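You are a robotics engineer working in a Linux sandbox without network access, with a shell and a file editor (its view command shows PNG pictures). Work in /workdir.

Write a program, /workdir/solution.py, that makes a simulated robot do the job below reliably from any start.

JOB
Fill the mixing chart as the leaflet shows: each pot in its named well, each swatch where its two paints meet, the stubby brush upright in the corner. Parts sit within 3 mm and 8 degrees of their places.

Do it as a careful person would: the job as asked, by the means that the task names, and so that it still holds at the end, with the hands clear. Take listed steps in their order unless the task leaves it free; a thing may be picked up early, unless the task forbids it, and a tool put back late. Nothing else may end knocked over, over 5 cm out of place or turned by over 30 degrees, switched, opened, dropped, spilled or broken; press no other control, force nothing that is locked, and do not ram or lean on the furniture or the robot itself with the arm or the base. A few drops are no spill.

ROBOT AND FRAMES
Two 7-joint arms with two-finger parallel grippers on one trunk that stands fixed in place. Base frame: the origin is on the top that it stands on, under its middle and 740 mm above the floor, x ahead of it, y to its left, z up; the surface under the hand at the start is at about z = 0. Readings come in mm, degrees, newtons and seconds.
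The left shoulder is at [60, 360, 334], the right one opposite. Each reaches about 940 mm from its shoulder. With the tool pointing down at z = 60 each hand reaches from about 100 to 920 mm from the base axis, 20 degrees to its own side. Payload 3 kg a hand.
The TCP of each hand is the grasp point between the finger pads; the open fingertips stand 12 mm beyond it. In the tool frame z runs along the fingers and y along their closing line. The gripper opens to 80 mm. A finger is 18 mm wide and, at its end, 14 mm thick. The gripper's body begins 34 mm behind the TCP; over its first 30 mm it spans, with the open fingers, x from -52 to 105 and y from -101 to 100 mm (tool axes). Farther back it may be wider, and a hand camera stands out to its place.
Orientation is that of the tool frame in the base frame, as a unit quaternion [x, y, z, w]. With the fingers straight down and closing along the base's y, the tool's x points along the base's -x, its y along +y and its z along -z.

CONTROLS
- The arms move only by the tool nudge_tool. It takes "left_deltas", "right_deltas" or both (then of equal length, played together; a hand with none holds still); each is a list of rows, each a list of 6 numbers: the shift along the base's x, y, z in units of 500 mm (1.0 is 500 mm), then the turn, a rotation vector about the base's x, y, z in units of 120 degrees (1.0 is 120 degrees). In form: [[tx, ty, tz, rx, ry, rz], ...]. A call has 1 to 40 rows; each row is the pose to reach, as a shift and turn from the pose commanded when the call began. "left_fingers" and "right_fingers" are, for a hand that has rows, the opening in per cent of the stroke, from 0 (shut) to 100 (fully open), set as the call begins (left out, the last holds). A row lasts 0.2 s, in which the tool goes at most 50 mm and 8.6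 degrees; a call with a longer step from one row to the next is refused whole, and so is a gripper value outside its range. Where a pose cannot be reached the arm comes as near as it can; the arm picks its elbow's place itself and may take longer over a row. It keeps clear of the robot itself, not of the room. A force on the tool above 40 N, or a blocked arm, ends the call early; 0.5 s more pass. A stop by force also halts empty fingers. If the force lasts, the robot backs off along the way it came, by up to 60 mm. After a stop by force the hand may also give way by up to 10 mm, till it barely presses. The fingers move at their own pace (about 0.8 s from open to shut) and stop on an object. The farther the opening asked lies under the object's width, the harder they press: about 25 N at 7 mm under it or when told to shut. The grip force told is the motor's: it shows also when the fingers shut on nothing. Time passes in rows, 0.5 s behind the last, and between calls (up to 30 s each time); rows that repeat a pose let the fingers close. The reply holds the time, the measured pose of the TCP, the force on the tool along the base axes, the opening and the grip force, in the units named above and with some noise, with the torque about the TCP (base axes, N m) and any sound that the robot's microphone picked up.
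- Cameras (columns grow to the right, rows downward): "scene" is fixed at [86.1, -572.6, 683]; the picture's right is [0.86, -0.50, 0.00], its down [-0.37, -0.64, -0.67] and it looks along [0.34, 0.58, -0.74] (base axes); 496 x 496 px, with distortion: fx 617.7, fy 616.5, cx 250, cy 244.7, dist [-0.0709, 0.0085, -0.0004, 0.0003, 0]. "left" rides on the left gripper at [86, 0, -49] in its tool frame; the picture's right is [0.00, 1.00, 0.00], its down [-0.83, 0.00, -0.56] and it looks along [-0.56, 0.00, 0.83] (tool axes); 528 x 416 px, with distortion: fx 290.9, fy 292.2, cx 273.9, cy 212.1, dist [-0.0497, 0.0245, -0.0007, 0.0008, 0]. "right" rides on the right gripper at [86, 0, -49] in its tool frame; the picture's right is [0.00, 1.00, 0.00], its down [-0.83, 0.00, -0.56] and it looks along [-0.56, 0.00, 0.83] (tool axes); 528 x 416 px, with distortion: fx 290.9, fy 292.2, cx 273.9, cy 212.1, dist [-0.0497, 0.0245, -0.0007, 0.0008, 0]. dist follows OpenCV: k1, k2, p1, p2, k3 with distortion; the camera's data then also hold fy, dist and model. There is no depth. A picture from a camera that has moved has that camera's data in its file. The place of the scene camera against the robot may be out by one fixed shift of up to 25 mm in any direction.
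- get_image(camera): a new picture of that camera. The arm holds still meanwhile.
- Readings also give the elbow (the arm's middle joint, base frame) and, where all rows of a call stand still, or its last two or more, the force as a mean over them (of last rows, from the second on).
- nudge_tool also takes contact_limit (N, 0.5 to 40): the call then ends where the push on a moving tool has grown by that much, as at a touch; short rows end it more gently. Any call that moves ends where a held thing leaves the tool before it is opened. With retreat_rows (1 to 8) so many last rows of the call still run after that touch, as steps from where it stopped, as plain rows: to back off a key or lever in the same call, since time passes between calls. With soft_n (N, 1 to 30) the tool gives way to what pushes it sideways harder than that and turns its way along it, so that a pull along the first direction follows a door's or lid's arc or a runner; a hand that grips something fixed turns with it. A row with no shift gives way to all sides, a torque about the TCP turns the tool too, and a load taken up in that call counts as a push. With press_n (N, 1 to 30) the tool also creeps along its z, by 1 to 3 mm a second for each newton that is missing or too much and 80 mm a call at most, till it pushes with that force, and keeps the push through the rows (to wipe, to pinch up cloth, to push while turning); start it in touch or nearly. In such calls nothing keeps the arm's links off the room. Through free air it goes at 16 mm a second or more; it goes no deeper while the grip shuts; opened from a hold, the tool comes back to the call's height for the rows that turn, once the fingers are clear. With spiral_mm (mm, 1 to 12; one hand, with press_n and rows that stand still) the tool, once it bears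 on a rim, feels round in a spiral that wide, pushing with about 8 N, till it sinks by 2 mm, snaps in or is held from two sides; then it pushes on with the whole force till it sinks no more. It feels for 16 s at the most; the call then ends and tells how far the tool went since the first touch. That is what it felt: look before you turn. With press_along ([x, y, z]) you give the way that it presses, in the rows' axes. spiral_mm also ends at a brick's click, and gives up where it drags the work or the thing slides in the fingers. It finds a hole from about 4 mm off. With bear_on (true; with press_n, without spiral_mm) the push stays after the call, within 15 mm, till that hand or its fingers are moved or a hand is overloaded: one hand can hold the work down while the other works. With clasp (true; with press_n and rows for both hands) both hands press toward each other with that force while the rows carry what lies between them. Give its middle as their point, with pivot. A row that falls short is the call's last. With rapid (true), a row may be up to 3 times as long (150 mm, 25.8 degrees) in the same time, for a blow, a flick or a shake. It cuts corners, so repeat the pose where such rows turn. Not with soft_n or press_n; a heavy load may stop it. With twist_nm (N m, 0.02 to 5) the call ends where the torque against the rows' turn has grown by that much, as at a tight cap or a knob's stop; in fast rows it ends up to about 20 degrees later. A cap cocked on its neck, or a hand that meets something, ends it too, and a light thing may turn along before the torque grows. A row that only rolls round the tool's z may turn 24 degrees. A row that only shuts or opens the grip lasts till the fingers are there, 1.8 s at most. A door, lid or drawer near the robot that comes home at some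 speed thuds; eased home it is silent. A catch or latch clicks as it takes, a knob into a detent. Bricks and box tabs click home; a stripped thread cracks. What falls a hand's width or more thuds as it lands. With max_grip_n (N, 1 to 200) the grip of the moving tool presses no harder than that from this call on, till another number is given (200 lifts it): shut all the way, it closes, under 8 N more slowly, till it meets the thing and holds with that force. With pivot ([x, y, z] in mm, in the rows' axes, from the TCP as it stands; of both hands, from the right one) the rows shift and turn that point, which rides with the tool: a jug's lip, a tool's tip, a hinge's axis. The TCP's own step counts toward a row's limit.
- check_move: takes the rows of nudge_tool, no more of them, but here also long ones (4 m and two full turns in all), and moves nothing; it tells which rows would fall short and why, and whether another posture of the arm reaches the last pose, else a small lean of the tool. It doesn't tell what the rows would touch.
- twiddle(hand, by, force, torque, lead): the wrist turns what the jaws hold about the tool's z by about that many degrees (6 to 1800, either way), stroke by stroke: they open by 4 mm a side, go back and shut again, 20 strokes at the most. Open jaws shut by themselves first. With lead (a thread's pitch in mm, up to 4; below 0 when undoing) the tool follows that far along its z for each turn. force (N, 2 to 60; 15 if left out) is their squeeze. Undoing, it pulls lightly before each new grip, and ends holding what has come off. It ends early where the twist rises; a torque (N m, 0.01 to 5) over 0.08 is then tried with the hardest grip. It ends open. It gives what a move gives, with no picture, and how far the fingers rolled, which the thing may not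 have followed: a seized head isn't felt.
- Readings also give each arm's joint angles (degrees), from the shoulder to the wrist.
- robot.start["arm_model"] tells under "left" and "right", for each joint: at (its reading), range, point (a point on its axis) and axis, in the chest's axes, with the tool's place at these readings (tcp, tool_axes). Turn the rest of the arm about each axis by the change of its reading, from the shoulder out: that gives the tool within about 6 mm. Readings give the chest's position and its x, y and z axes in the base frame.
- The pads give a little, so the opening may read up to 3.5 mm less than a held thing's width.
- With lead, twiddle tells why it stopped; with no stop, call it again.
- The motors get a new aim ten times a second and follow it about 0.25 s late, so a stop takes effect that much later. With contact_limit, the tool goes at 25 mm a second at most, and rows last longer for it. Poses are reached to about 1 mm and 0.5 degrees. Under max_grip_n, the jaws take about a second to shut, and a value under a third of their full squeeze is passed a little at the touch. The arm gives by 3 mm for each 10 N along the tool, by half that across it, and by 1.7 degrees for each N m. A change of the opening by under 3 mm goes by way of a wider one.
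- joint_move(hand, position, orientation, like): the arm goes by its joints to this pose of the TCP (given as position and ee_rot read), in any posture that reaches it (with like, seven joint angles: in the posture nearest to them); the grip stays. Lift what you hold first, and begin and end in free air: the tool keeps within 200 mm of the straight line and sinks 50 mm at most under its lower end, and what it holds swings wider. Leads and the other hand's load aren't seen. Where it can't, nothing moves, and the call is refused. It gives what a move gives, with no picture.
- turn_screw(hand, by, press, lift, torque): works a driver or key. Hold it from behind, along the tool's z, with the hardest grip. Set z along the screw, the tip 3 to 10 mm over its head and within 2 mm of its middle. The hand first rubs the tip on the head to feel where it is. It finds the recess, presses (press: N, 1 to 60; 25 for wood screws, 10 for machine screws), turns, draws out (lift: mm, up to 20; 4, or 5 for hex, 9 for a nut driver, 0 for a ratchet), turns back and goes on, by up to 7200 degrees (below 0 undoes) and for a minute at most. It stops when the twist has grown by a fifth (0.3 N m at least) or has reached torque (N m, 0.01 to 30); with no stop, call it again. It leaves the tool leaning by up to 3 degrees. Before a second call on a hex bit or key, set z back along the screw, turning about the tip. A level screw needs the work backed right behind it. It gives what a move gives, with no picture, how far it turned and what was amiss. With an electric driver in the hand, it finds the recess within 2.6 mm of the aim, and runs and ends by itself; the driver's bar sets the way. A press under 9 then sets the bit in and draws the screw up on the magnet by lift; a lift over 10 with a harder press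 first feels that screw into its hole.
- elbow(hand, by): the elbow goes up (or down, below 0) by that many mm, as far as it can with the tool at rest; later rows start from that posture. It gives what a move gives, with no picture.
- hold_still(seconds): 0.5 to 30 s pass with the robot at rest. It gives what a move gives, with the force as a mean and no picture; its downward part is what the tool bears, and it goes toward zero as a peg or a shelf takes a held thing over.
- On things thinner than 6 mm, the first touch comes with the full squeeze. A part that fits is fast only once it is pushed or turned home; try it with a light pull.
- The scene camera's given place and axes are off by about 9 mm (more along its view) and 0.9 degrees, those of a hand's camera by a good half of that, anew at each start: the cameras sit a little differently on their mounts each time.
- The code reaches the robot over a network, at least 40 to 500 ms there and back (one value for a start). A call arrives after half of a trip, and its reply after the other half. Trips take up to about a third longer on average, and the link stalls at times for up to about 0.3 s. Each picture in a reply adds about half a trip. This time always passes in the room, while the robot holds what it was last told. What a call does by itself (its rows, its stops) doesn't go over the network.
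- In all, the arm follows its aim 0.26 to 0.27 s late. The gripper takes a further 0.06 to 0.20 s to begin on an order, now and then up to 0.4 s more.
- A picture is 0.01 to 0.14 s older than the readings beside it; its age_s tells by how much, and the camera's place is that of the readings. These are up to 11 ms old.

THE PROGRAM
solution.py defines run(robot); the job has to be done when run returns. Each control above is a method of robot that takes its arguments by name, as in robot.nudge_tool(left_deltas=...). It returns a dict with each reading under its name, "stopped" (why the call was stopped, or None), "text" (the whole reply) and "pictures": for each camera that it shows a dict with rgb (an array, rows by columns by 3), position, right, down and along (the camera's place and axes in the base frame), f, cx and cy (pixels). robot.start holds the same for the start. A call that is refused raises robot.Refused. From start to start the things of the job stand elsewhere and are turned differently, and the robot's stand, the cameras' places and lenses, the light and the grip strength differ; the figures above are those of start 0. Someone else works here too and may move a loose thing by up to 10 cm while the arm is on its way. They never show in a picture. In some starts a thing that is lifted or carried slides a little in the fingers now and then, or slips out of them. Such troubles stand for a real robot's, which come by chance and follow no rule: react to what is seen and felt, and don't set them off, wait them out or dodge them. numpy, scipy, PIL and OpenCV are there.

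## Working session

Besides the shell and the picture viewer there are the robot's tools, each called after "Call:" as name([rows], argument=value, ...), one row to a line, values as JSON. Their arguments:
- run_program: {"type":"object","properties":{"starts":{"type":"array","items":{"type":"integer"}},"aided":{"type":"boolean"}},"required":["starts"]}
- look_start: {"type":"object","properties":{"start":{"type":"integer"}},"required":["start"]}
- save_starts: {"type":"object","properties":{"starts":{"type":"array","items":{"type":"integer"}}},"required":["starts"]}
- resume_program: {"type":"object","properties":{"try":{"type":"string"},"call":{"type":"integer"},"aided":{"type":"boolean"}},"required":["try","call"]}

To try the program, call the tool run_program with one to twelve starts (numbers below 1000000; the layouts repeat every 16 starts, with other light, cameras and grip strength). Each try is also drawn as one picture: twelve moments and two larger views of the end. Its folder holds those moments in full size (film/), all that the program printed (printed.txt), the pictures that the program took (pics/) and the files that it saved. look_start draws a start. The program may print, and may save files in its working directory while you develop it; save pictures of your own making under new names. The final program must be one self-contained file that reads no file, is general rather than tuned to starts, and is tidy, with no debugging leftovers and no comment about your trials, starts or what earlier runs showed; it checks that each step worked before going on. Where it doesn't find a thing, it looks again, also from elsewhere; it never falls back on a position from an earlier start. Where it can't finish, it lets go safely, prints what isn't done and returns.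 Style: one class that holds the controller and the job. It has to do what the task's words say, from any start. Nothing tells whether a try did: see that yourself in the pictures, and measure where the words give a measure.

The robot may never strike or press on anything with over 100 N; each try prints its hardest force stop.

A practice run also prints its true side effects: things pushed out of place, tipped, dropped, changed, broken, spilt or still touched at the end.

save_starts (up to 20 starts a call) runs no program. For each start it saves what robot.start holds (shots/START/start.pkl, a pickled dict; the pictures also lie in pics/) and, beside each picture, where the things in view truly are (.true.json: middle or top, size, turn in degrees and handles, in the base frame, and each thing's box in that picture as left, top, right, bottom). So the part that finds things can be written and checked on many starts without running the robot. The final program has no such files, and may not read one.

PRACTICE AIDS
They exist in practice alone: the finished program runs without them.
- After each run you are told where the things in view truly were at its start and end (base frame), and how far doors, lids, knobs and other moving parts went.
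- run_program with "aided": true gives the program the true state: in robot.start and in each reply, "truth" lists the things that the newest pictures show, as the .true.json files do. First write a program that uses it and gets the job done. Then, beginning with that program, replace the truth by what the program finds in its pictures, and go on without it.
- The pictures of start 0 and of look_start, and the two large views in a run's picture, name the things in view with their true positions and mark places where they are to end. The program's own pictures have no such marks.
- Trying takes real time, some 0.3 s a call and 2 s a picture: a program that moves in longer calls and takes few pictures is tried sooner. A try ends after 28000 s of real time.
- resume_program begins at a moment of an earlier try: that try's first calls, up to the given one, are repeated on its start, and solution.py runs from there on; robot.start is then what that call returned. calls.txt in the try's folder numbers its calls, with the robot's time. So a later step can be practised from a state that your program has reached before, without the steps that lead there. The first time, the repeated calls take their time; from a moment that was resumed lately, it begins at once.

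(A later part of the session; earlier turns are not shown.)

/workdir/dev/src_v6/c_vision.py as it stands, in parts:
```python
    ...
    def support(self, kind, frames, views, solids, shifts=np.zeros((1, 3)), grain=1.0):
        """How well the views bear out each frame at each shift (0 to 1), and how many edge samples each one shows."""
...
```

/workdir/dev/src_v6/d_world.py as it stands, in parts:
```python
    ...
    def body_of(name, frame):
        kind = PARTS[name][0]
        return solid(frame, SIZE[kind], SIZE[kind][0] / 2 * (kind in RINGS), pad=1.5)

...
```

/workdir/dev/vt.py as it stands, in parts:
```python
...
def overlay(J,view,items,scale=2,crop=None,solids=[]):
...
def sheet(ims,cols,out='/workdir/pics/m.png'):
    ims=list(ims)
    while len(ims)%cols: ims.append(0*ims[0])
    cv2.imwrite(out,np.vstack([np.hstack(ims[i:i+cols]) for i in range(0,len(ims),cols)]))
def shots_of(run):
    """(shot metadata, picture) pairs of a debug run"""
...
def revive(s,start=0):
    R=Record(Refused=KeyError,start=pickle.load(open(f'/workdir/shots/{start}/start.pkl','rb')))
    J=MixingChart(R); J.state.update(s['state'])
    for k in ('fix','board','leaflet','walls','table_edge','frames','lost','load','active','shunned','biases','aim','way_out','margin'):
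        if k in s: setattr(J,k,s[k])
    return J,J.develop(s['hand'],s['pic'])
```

View /workdir/pics/m.png

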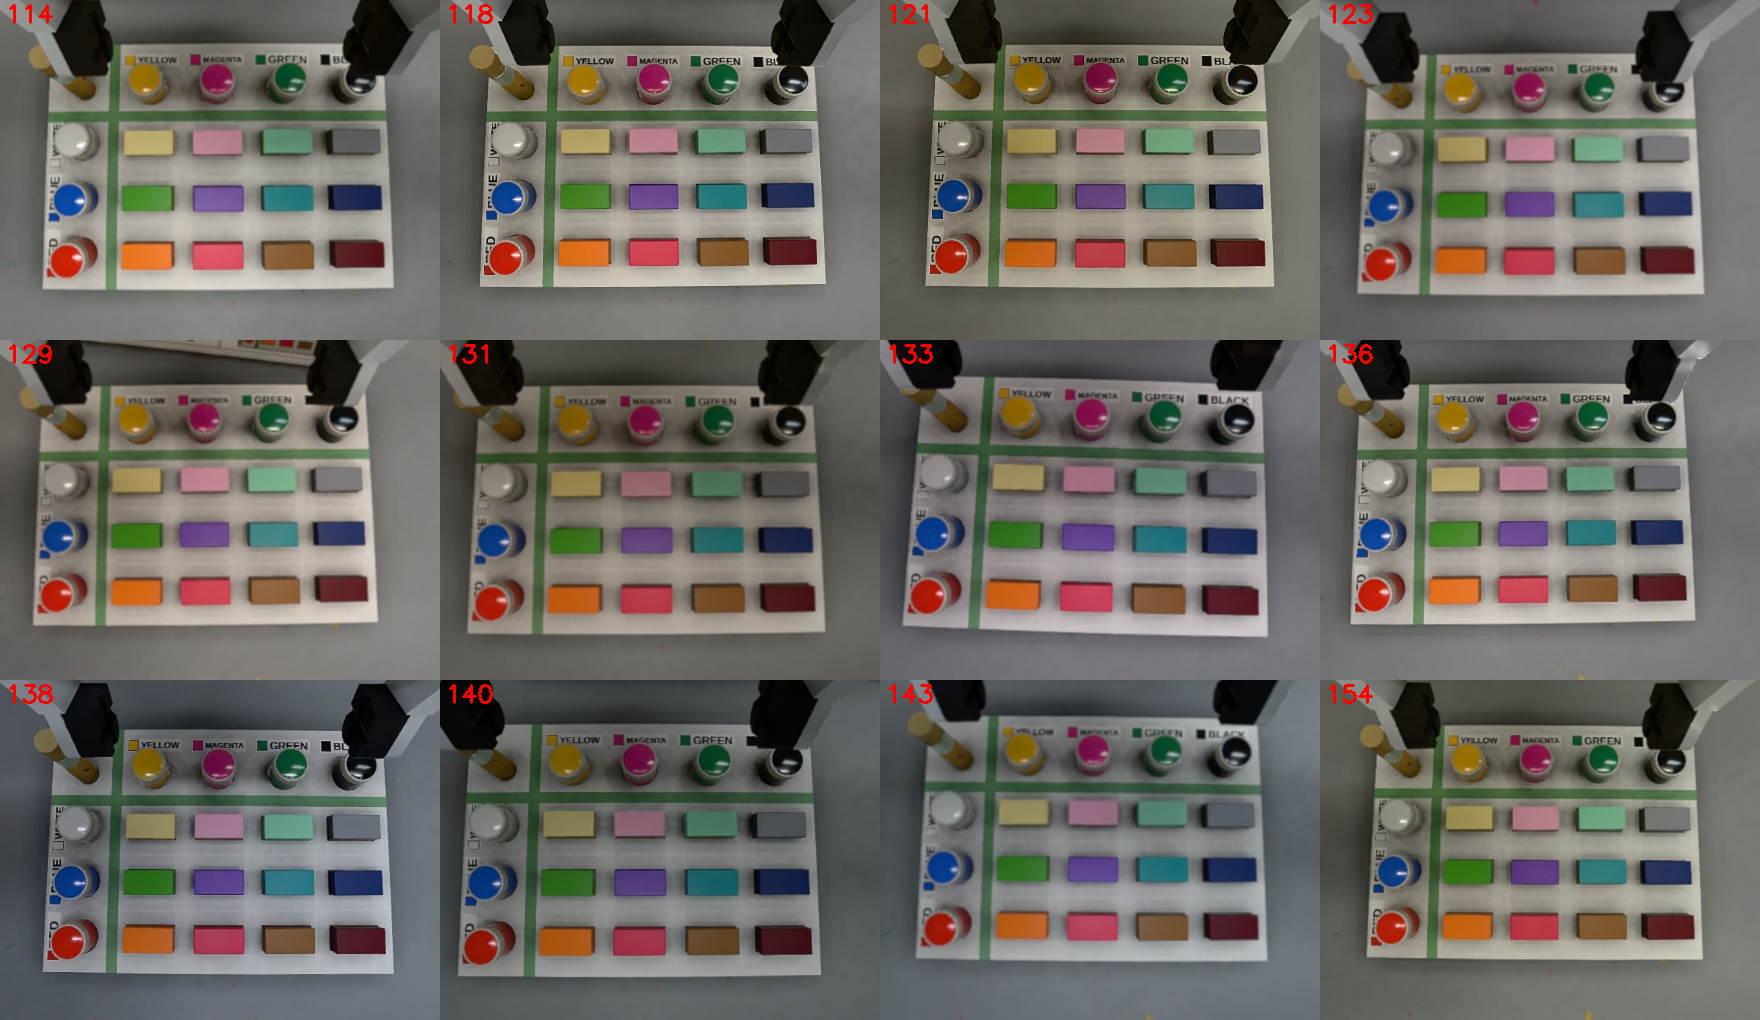

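```bash
cd /workdir; cat > /tmp/d.py <<'E'
exec(open('/workdir/dev/vt.py').read())
S=shots_of('022_start129'); ims=[]
for i in (49,44):
    J,v=revive(S[i],1); parts=[J.body_of(*it) for it in J.frames.items()]
    print(J.support('board',J.board[None],[v],parts))
    ims.append(overlay(J,v,[('board',J.board)],1.7,solids=parts))
sheet(ims,2)
E
python3 /tmp/d.py; grep -h BOARD runs/02[12]_*/log.txt | awk '{print $(NF-2)}' | sort -n | uniq -c | head -22 | tr '\n' ';'; echo; grep -E "TROUBLE|PLAN|INSERT|STOP|SEEK|SCAN|GAUGE.*(SLID|UNSURE)|BOARD" runs/022_start133/log.txt | awk '$1>=295 && $1<=700' | grep -v -E "BOARD \[ ?-?0\.[0-9 ]* +-?0\.[0-9 ]* +-?0\." | cut -c1-200
```

```text
(array([[0.5]]), array([[84.]]))
(array([[0.46]]), array([[228.]]))
      1 0.04;      1 0.16;      1 0.27;      1 0.31;      2 0.32;      1 0.38;      2 0.39;      1 0.45;      1 0.47;      3 0.48;      9 0.49;      3 0.5;      2 0.51;      1 0.52;      1 0.53;      2 0.55;      1 0.56;      3 0.57;      2 0.58;      3 0.59;      3 0.6;      4 0.61;
 297  642.1  1484 GAUGE blue pot SLID [ 4.2 -0.1  5.8  0.1  0.  -0. ] 0.53
 299  647.3  1491 TROUBLE the blue pot slipped out of the fingers 
 299  647.3  1491 SEEK blue pot
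 310  662.5  1556 SCAN (0.45,) {} {} missing ['blue pot', 'brush']
 310  662.5  1863 SCAN (0.25,) {'tumbled': True} {'blue pot': ([443.0, 95.0, 37.0], 0.0), 'brush': ([498.0, 84.0, 10.0], -0.0)} missing []
 310  662.5  1878 PLAN blue pot [443.  95.  37.] [-1. -0.  0.] None
 310  662.5  1893 PLAN brush [498.  84.  10.] [-1.  0. -0.] ('right', '[505.5  73.4  14.5] y-29 t0', 46, 'layover', True)
 322  711.3  1924 GAUGE brush SLID [-5.1  0.5  1.4  0.   2.7 -0.6] 0.84
 331  724.4  1949 PLAN blue pot [443.  95.  37.] [-1. -0.  0.] None
 331  724.4  1959 PLAN magenta pot [421. 119.  32.] [0. 0. 1.] ('right', '[421.  119.4  40. ] y135 t0', 46, 'layover', True)
 336  740.1  1967 TROUBLE not where it was: magenta pot, blue pot 
 336  740.1  1967 SEEK magenta pot
 346  756.3  1981 BOARD [-6.18 -1.48 -1.3 ] 0.31 dz 0.06
 346  756.3  2006 SCAN (0.45,) {} {} missing ['magenta pot', 'blue pot']
 346  756.3  2063 SCAN (0.25,) {'tumbled': True} {'blue pot': ([430.0, 82.0, 37.0], 0.0)} missing ['magenta pot']
 355  797.2  2114 SCAN (0.45,) {} {} missing ['magenta pot']
 355  797.2  2192 SCAN (0.25,) {'tumbled': True} {'magenta pot': ([521.0, 182.0, 15.0], -0.0)} missing []
 355  797.2  2247 PLAN blue pot [430.  82.  37.] [-1. -0.  0.] ('right', '[430.3  82.1  37. ] y57 t0', 51, 'layover', False)
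 372  853.7  2354 PLAN blue pot [ 481. -107.   15.] [-1.  0. -0.] ('right', '[ 481.1 -107.3   16.4] y27 t15', 46, 'layover', False)
 389  909.5  2427 PLAN blue pot [ 484. -105.   15.] [-1. -0. -0.] ('right', '[ 484.  -105.4   17.5] y116 t40', 46, 'layover', False)
 395  941.3  2441 TROUBLE the fingers got no hold of the blue pot 
 396  942.3  2442 SEEK blue pot
 407  957.5  2453 SCAN (0.45,) {} {'blue pot': ([484.0, -106.0, 15.0], -0.0)} missing []
 407  957.5  2484 PLAN blue pot [ 484. -106.   15.] [-1.  0. -0.] ('left', '[ 483.8 -105.8   17.5] y115 t40', 46, 'layover', False)
 417 1003.9  2504 TROUBLE the fingers got no hold of the blue pot 
 418 1005.0  2505 SEEK blue pot
 431 1026.9  2520 SCAN (0.45,) {} {'blue pot': ([484.0, -106.0, 15.0], -0.0)} missing []
 431 1026.9  2611 PLAN blue pot [ 484. -106.   15.] [-1.  0. -0.] ('right', '[ 486.6 -111.8   16.8] y115 t54', 40, 'layover', False)
 438 1068.5  2625 TROUBLE the fingers got no hold of the blue pot 
 439 1069.5  2626 SEEK blue pot
 450 1084.8  2637 SCAN (0.45,) {} {'blue pot': ([484.0, -105.0, 15.0], -0.0)} missing []
 450 1084.8  2699 PLAN blue pot [ 484. -105.   15.] [-1.  0. -0.] ('left', '[ 483.9 -105.5   15. ] y26 t0', 51, 'layover', False)
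 472 1150.6  2755 PLAN blue pot [420. 432.  15.] [-1. -0. -0.] ('left', '[419.9 432.1  16.4] y-6 t-15', 46, 'layover', False)
 490 1197.2  2784 SEEK blue pot
 500 1211.0  2794 SCAN (0.45,) {} {'blue pot': ([434.0, 431.0, 17.0], 1.0)} missing []
 500 1211.0  2811 PLAN blue pot [434. 431.  17.] [ 0. -0.  1.] ('left', '[433.8 430.9  26. ] y-165 t-28', 46, 'final', False)
 520 1260.6  2845 STOP nudge_tool stopped in row 2 (left hand): it sank and bears again, or is held from two sides; the commanded pose is now the measured one [0.0, 1.5, 0.9] [313.1 244.6  41.4] y179 
 520 1260.6  2845 INSERT blue pot left True 4 [0.84 0.56 0.03] [313.1 244.6  41.4] y179 t-27
 524 1264.3  2866 PLAN magenta pot [522. 183.  15.] [-1. -0. -0.] ('left', '[521.6 183.2  16.4] y-20 t-15', 51, 'layover', False)
 543 1311.5  2913 PLAN magenta pot [422. 433.  15.] [-1.  0.  0.] ('left', '[421.7 432.6  17.3] y-79 t-28', 46, 'layover', False)
 561 1354.9  2939 SEEK magenta pot
 571 1368.6  2949 SCAN (0.45,) {} {'magenta pot': ([433.0, 434.0, 17.0], 1.0)} missing []
 571 1368.6  2951 PLAN magenta pot [433. 434.  17.] [0. 0. 1.] ('left', '[433.1 434.2  26. ] y-60 t0', 46, 'final', False)
 591 1403.1  2981 STOP nudge_tool stopped in row 2 (left hand): it sank and bears again, or is held from two sides; the commanded pose is now the measured one [0.7, 0.5, 0.5] [413.6 114.8  39.1] y-107
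 591 1403.1  2981 INSERT magenta pot left True 4 [-0.12  0.11  0.11] [413.6 114.8  39.1] y-107 t1
 595 1407.2  2998 PLAN red pot [589. 375.  17.] [ 0. -0.  1.] ('left', '[588.6 375.1  26. ] y-135 t-28', 46, 'final', False)
 608 1447.8  3023 TROUBLE the red pot slipped out of the fingers 
 608 1447.8  3023 SEEK red pot
 621 1469.2  3039 SCAN (0.45,) {} {'red pot': ([582.0, 393.0, 17.0], 1.0)} missing []
 621 1469.2  3054 PLAN red pot [582. 393.  17.] [0. 0. 1.] ('left', '[582.5 393.   26. ] y-165 t-28', 46, 'final', False)
 643 1520.7  3085 STOP nudge_tool stopped in row 2 (left hand): it sank and bears again, or is held from two sides; the commanded pose is now the measured one [-0.5, 0.7, 0.7] [264.8 245.8  40.4] y149
 643 1520.7  3085 INSERT red pot left True 4 [ 0.86  0.22 -0.3 ] [264.8 245.8  40.4] y149 t-27
 647 1524.6  3091 PLAN cream swatch [ 489. -202.   10.] [-0.  0.  1.] ('right', '[ 489.5 -201.8   21.5] y-0 t-0', 38, 'final', False)
 664 1557.9  3111 INSERT cream swatch right True 2 [-0.48 -0.14  0.12] [363.7 179.9  35.6] y89 t0
 668 1561.9  3117 PLAN pale pink swatch [ 240. -221.   10.] [0. 0. 1.] ('left', '[ 240.  -221.3   21.5] y-171 t-0', 38, 'final', False)
 691 1616.5  3158 INSERT pale pink swatch left True 4 [ 0.16  0.87 -0.33] [361.5 118.5  35.6] y-91 t-0
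 695 1620.6  3163 PLAN mint swatch [380. -86.  10.] [0. 0. 1.] ('left', '[379.9 -85.7  21.5] y-173 t0', 38, 'final', False)
```

View /workdir/pics/m.png

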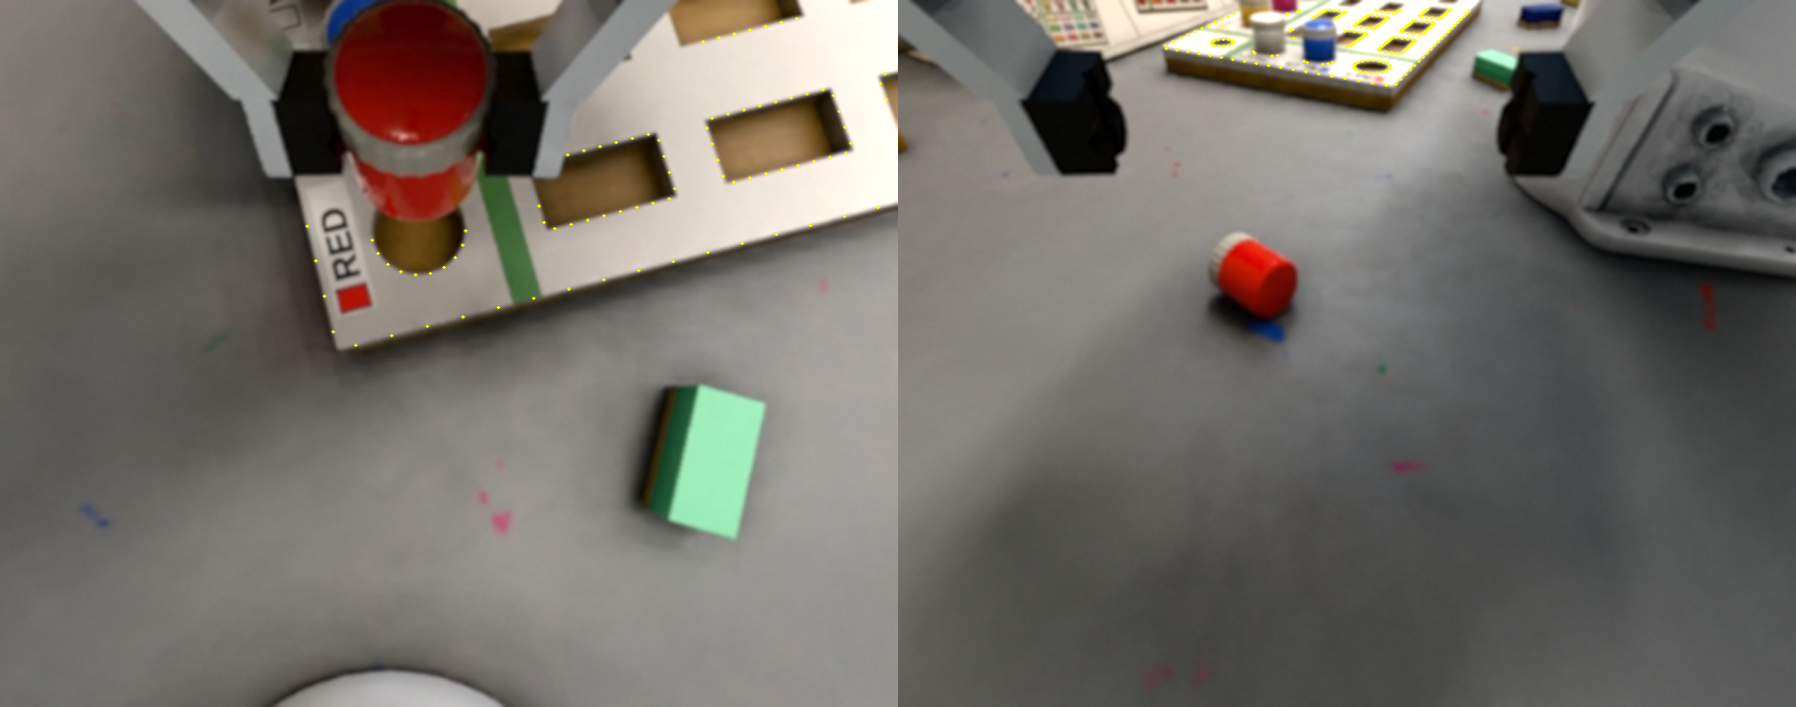

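```bash
cd /workdir; awk '$1>=285 && $1<=346' runs/022_start133/log.txt | cut -c1-210; cat > /tmp/d.py <<'E'
exec(open('/workdir/dev/vt.py').read())
S=shots_of('022_start133'); ims=[]
for i,s in enumerate(S):
    if 295<=s['n']<=346:
        J,v=revive(s,5); I=overlay(J,v,[],1); cv2.putText(I,str(s['n']),(5,22),0,.8,(0,0,255),2); ims.append(I)
sheet(ims,4)
E
python3 /tmp/d.py
```

```text
 285  624.5  1464   sl [488.4 349.9  76. ] err [ 0.41 -0.16  0.1   0.04 -0.02 -0.19]  F [-0.2, 0.0, -0.7] dq 0.0 w 46.4 
 286  627.2  1466   sl [488.4 349.9  26. ] err [-0.19 -0.36  0.8  -0.05  0.04  0.32] 5 F [1.1, 1.1, 0.1] dq 7.0 w 46.4 
 287  628.8  1467   fingers 0 29.7 24.2 F [0.3, -0.5, -1.1]
 288  629.9  1468   sl [488.3 349.8  76. ] err [ 0.65 -0.57  0.8  -0.04  0.03  0.24]  F [-0.8, -0.6, 0.3] dq 7.0 w 29.7 
 289  632.1  1470   jm right [406.7 320.2  83.9] y53 t-15 err 0.3 dq 1.0 [64. 50. -1. 84. -5. 31. 14.] w 29.7 arm [31.] 
 290  633.8  1472   jm right [319.8 243.9  91.3] y60 t-15 err 0.7 dq 1.0 [ 68.  34.  -1. 114.  -4.  17.  10.] w 29.7 arm [33.] 
 292  635.0  1473   look right 51
 292  635.0  1475 GAUGE blue pot ok [ 0.3  0.8 -0.1 -0.1  0.4  0. ] 0.68
 292  635.0  1476 BOARD [-0.02  0.15 -0.03] 0.93 dz 0.14
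 293  638.5  1479   sl [318.7 245.2  52.4] err [ 1.11  0.44  5.61  0.31 -0.04  0.01] 6 F [-0.1, 0.5, 0.1] dq 4.0 w 28.2 stopped in row 2 (
 293  638.5  1479 INSERT blue pot right False 0 [-0.74  0.47 17.11] [319.8 245.6  58. ] y60 t-15
 294  639.7  1480   sl [319.  245.3  90.9] err [ 1.13 -0.57  0.07  0.23 -0.03  0.  ]  F [-0.1, 0.8, -0.6] dq 4.0 w 28.1 
 295  640.9  1481   jm right [319.1 244.6  90.9] y60 t-15 err 0.7 dq 2.0 [ 68.  34.  -1. 114.  -4.  18.  11.] w 28.1 arm [33.] 
 297  642.1  1483   look right 52
 297  642.1  1484 GAUGE blue pot SLID [ 4.2 -0.1  5.8  0.1  0.  -0. ] 0.53
 299  647.3  1491   fingers 30.4 30.2 0.0 F [-0.2, 0.3, -0.1]
 299  647.3  1491 SLIP joint_move blue pot [449.2  25.9  82.4] y36 t-15 None
 299  647.3  1491 TROUBLE the blue pot slipped out of the fingers 
 299  647.3  1491 SEEK blue pot
 300  649.1  1493   jm right [482.2  14.9  90.3] y15 t6 err 0.7 dq 1.0 [ 42.  27.  -2. 120.   7.  38.  20.] w 30.2 arm [38.] 
 301  650.7  1493   jm right [477.3  20.9 144.3] y0 t29 err 0.5 dq 1.0 [ 35.  30.   3. 104.  17.  71.  28.] w 30.2 arm [36.] 
 302  652.4  1494   fingers 80.0 79.8 0.1 F [0.5, 0.8, 0.7]
 304  653.6  1496   look right 53
 305  656.0  1497   jm right [434.6  -5.1 144.3] y65 t6 err 0.4 dq 2.0 [ 43.  14.   1. 130.  -4.  42. -18.] w 79.8 arm [51.] 
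 307  657.2  1499   look right 54
 308  661.3  1502   jm right [434.9  47.1 144. ] y-65 t6 err 0.6 dq 2.0 [ 49.  17.  -2. 128.  12.  34. 102.] w 79.8 arm [49.] 
 310  662.5  1503   look right 55
 310  662.5  1506 BOARD [-0.75 -0.45  0.02] 0.83 dz 0.31
 310  662.5  1507   track mint swatch loose ok [-0.8  -0.44  0.    0.   -0.    0.56] sup 0.72
 310  662.5  1508   track brush loose LOST [-0.71  5.98  0.   -0.    0.    0.  ] sup 0.04
 310  662.5  1556 SCAN (0.45,) {} {} missing ['blue pot', 'brush']
 310  662.5  1863 SCAN (0.25,) {'tumbled': True} {'blue pot': ([443.0, 95.0, 37.0], 0.0), 'brush': ([498.0, 84.0, 10.0], -0.0)} missing []
 310  662.5  1878 PLAN blue pot [443.  95.  37.] [-1. -0.  0.] None
 310  662.5  1893 PLAN brush [498.  84.  10.] [-1.  0. -0.] ('right', '[505.5  73.4  14.5] y-29 t0', 46, 'layover', True)
 311  694.3  1903   jm right [505.1  72.9  64.4] y-29 t0 err 0.7 dq 0.0 [ 44.  35.  -0. 111.   0.  34.  73.] w 79.8 arm [32.] 
 312  695.9  1904   fingers 46.0 46.2 0.1 F [0.4, -0.2, 0.1]
 314  697.1  1906   look right 56
 314  697.1  1907   track blue pot loose ok [ 0.25 -0.12  0.   -0.   -0.    1.11] sup 0.77
 314  697.1  1907 TRACK brush loose ok [-0.65  0.85  0.   -0.   -0.   -0.13] sup 0.79
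 315  698.6  1908   sl [504.9  74.2  64.5] err [ 0.54  0.38 -0.1   0.    0.    0.1 ]  F [-0.5, -0.3, 0.8] dq 0.0 w 46.2 
 316  701.2  1909   sl [504.9  74.2  14.5] err [ 0.74  0.48 -0.8   0.    0.    0.1 ] 5 F [0.2, 0.5, -0.7] dq 6.0 w 46.2 
 317  702.9  1910   fingers 0 17.9 24.0 F [5.5, 0.4, -0.1]
 318  704.4  1912   sl [505.   74.3  64.5] err [-0.05 -0.34 -0.9   0.    0.    0.07]  F [0.0, 0.8, -0.1] dq 6.0 w 17.9 
 319  708.0  1919   jm right [ 559.2 -117.4  183.8] y1 t-0 err 0.5 dq 2.0 [ 25.  13.   1. 126.  -1.  41.  26.] w 17.9 arm [52.] 
 320  710.1  1920   jm right [ 614.  -308.9   64.7] y31 t0 err 0.8 dq 2.0 [  4.  28.   2. 125.  -1.  27. -25.] w 17.9 arm [37.] 
 322  711.3  1922   look right 57
 322  711.3  1924 GAUGE brush SLID [-5.1  0.5  1.4  0.   2.7 -0.6] 0.84
 323  714.7  1927   jm right [ 599.6 -306.    63.2] y91 t3 err 0.6 dq 1.0 [  8.  26.  -2. 128.  -4.  26. -81.] w 17.9 arm [39.] 
 325  715.8  1929   look right 58
 325  715.8  1931 GAUGE brush ok [ 0.6 -0.2 -0.2 -0.  -0.5 -0. ] 0.82
 326  719.0  1933   sl [ 599.4 -305.7   19.3] err [-2.23  0.25 -0.11  0.14 -0.02 -0.15] 4 F [-0.3, 0.0, 0.5] dq 6.0 w 17.9 
 327  720.5  1934   sl [ 599.4 -305.7   -6.7] err [-0.13  0.55 19.69  0.14 -0.02 -0.15] 3 F [-1.0, 0.5, 0.5] dq 1.0 w 17.9 stopped in row 4 (
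 328  721.9  1935   fingers 26.4 25.9 0.1 F [0.1, 0.1, 0.2]
 329  723.2  1935   sl [ 599.4 -305.5   63. ] err [ 0.21 -0.29  0.09  0.1  -0.    0.37]  F [0.0, -0.3, -0.9] dq 7.0 w 25.9 
 331  724.4  1937   look right 59
 331  724.4  1937   track cream swatch loose ok [-0.59  2.43 -0.    0.   -0.    0.36] sup 0.62
 331  724.4  1938 TRACK brush loose ok [ 1.    0.2  -0.   -0.   -0.    0.57] sup 0.84
 331  724.4  1949 PLAN blue pot [443.  95.  37.] [-1. -0.  0.] None
 331  724.4  1959 PLAN magenta pot [421. 119.  32.] [0. 0. 1.] ('right', '[421.  119.4  40. ] y135 t0', 46, 'layover', True)
 332  734.0  1963   jm right [ 495.4 -183.   108.6] y91 t3 err 0.8 dq 4.0 [ 19.  12.   3. 142.  -7.  27. -63.] w 25.9 arm [53.] 
 333  736.5  1964   jm right [421.7 118.9  90.3] y135 t0 err 0.9 dq 2.0 [ 51.  30.   2. 116.  -2.  34. -81.] w 25.9 arm [36.] 
 334  739.0  1965   fingers 46.0 45.9 0.1 F [-0.2, -1.3, -0.6]
 336  740.1  1967   look right 60
 336  740.1  1967 TRACK magenta pot seated LOST [-0.99  0.55 -0.   -0.   -0.    0.  ] sup 0.03
 336  740.1  1967   track blue pot loose LOST [-2.75  6.12  0.    0.    0.   13.53] sup 0.18
 336  740.1  1967 TROUBLE not where it was: magenta pot, blue pot 
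 336  740.1  1967 SEEK magenta pot
 337  744.5  1969   jm right [450.2 120.  144.1] y0 t29 err 0.3 dq 1.0 [42. 37.  4. 92. 19. 73. 37.] w 45.9 arm [31.] 
 338  746.2  1970   fingers 80.0 79.9 0.0 F [-0.2, -0.6, 0.2]
 340  747.3  1971   look right 61
 341  749.8  1973   jm right [407.9  94.3 144.7] y65 t6 err 0.3 dq 2.0 [ 51.  22.   2. 118.  -3.  47. -10.] w 79.9 arm [43.] 
 343  751.0  1975   look right 62
 344  755.1  1978   jm right [408.  145.8 144.7] y-65 t6 err 0.4 dq 2.0 [ 65.  25. -11. 115.  16.  38. 108.] w 79.9 arm [40.] 
 346  756.3  1979   look right 63
 346  756.3  1981 BOARD [-6.18 -1.48 -1.3 ] 0.31 dz 0.06
 346  756.3  2006 SCAN (0.45,) {} {} missing ['magenta pot', 'blue pot']
 346  756.3  2063 SCAN (0.25,) {'tumbled': True} {'blue pot': ([430.0, 82.0, 37.0], 0.0)} missing ['magenta pot']
```

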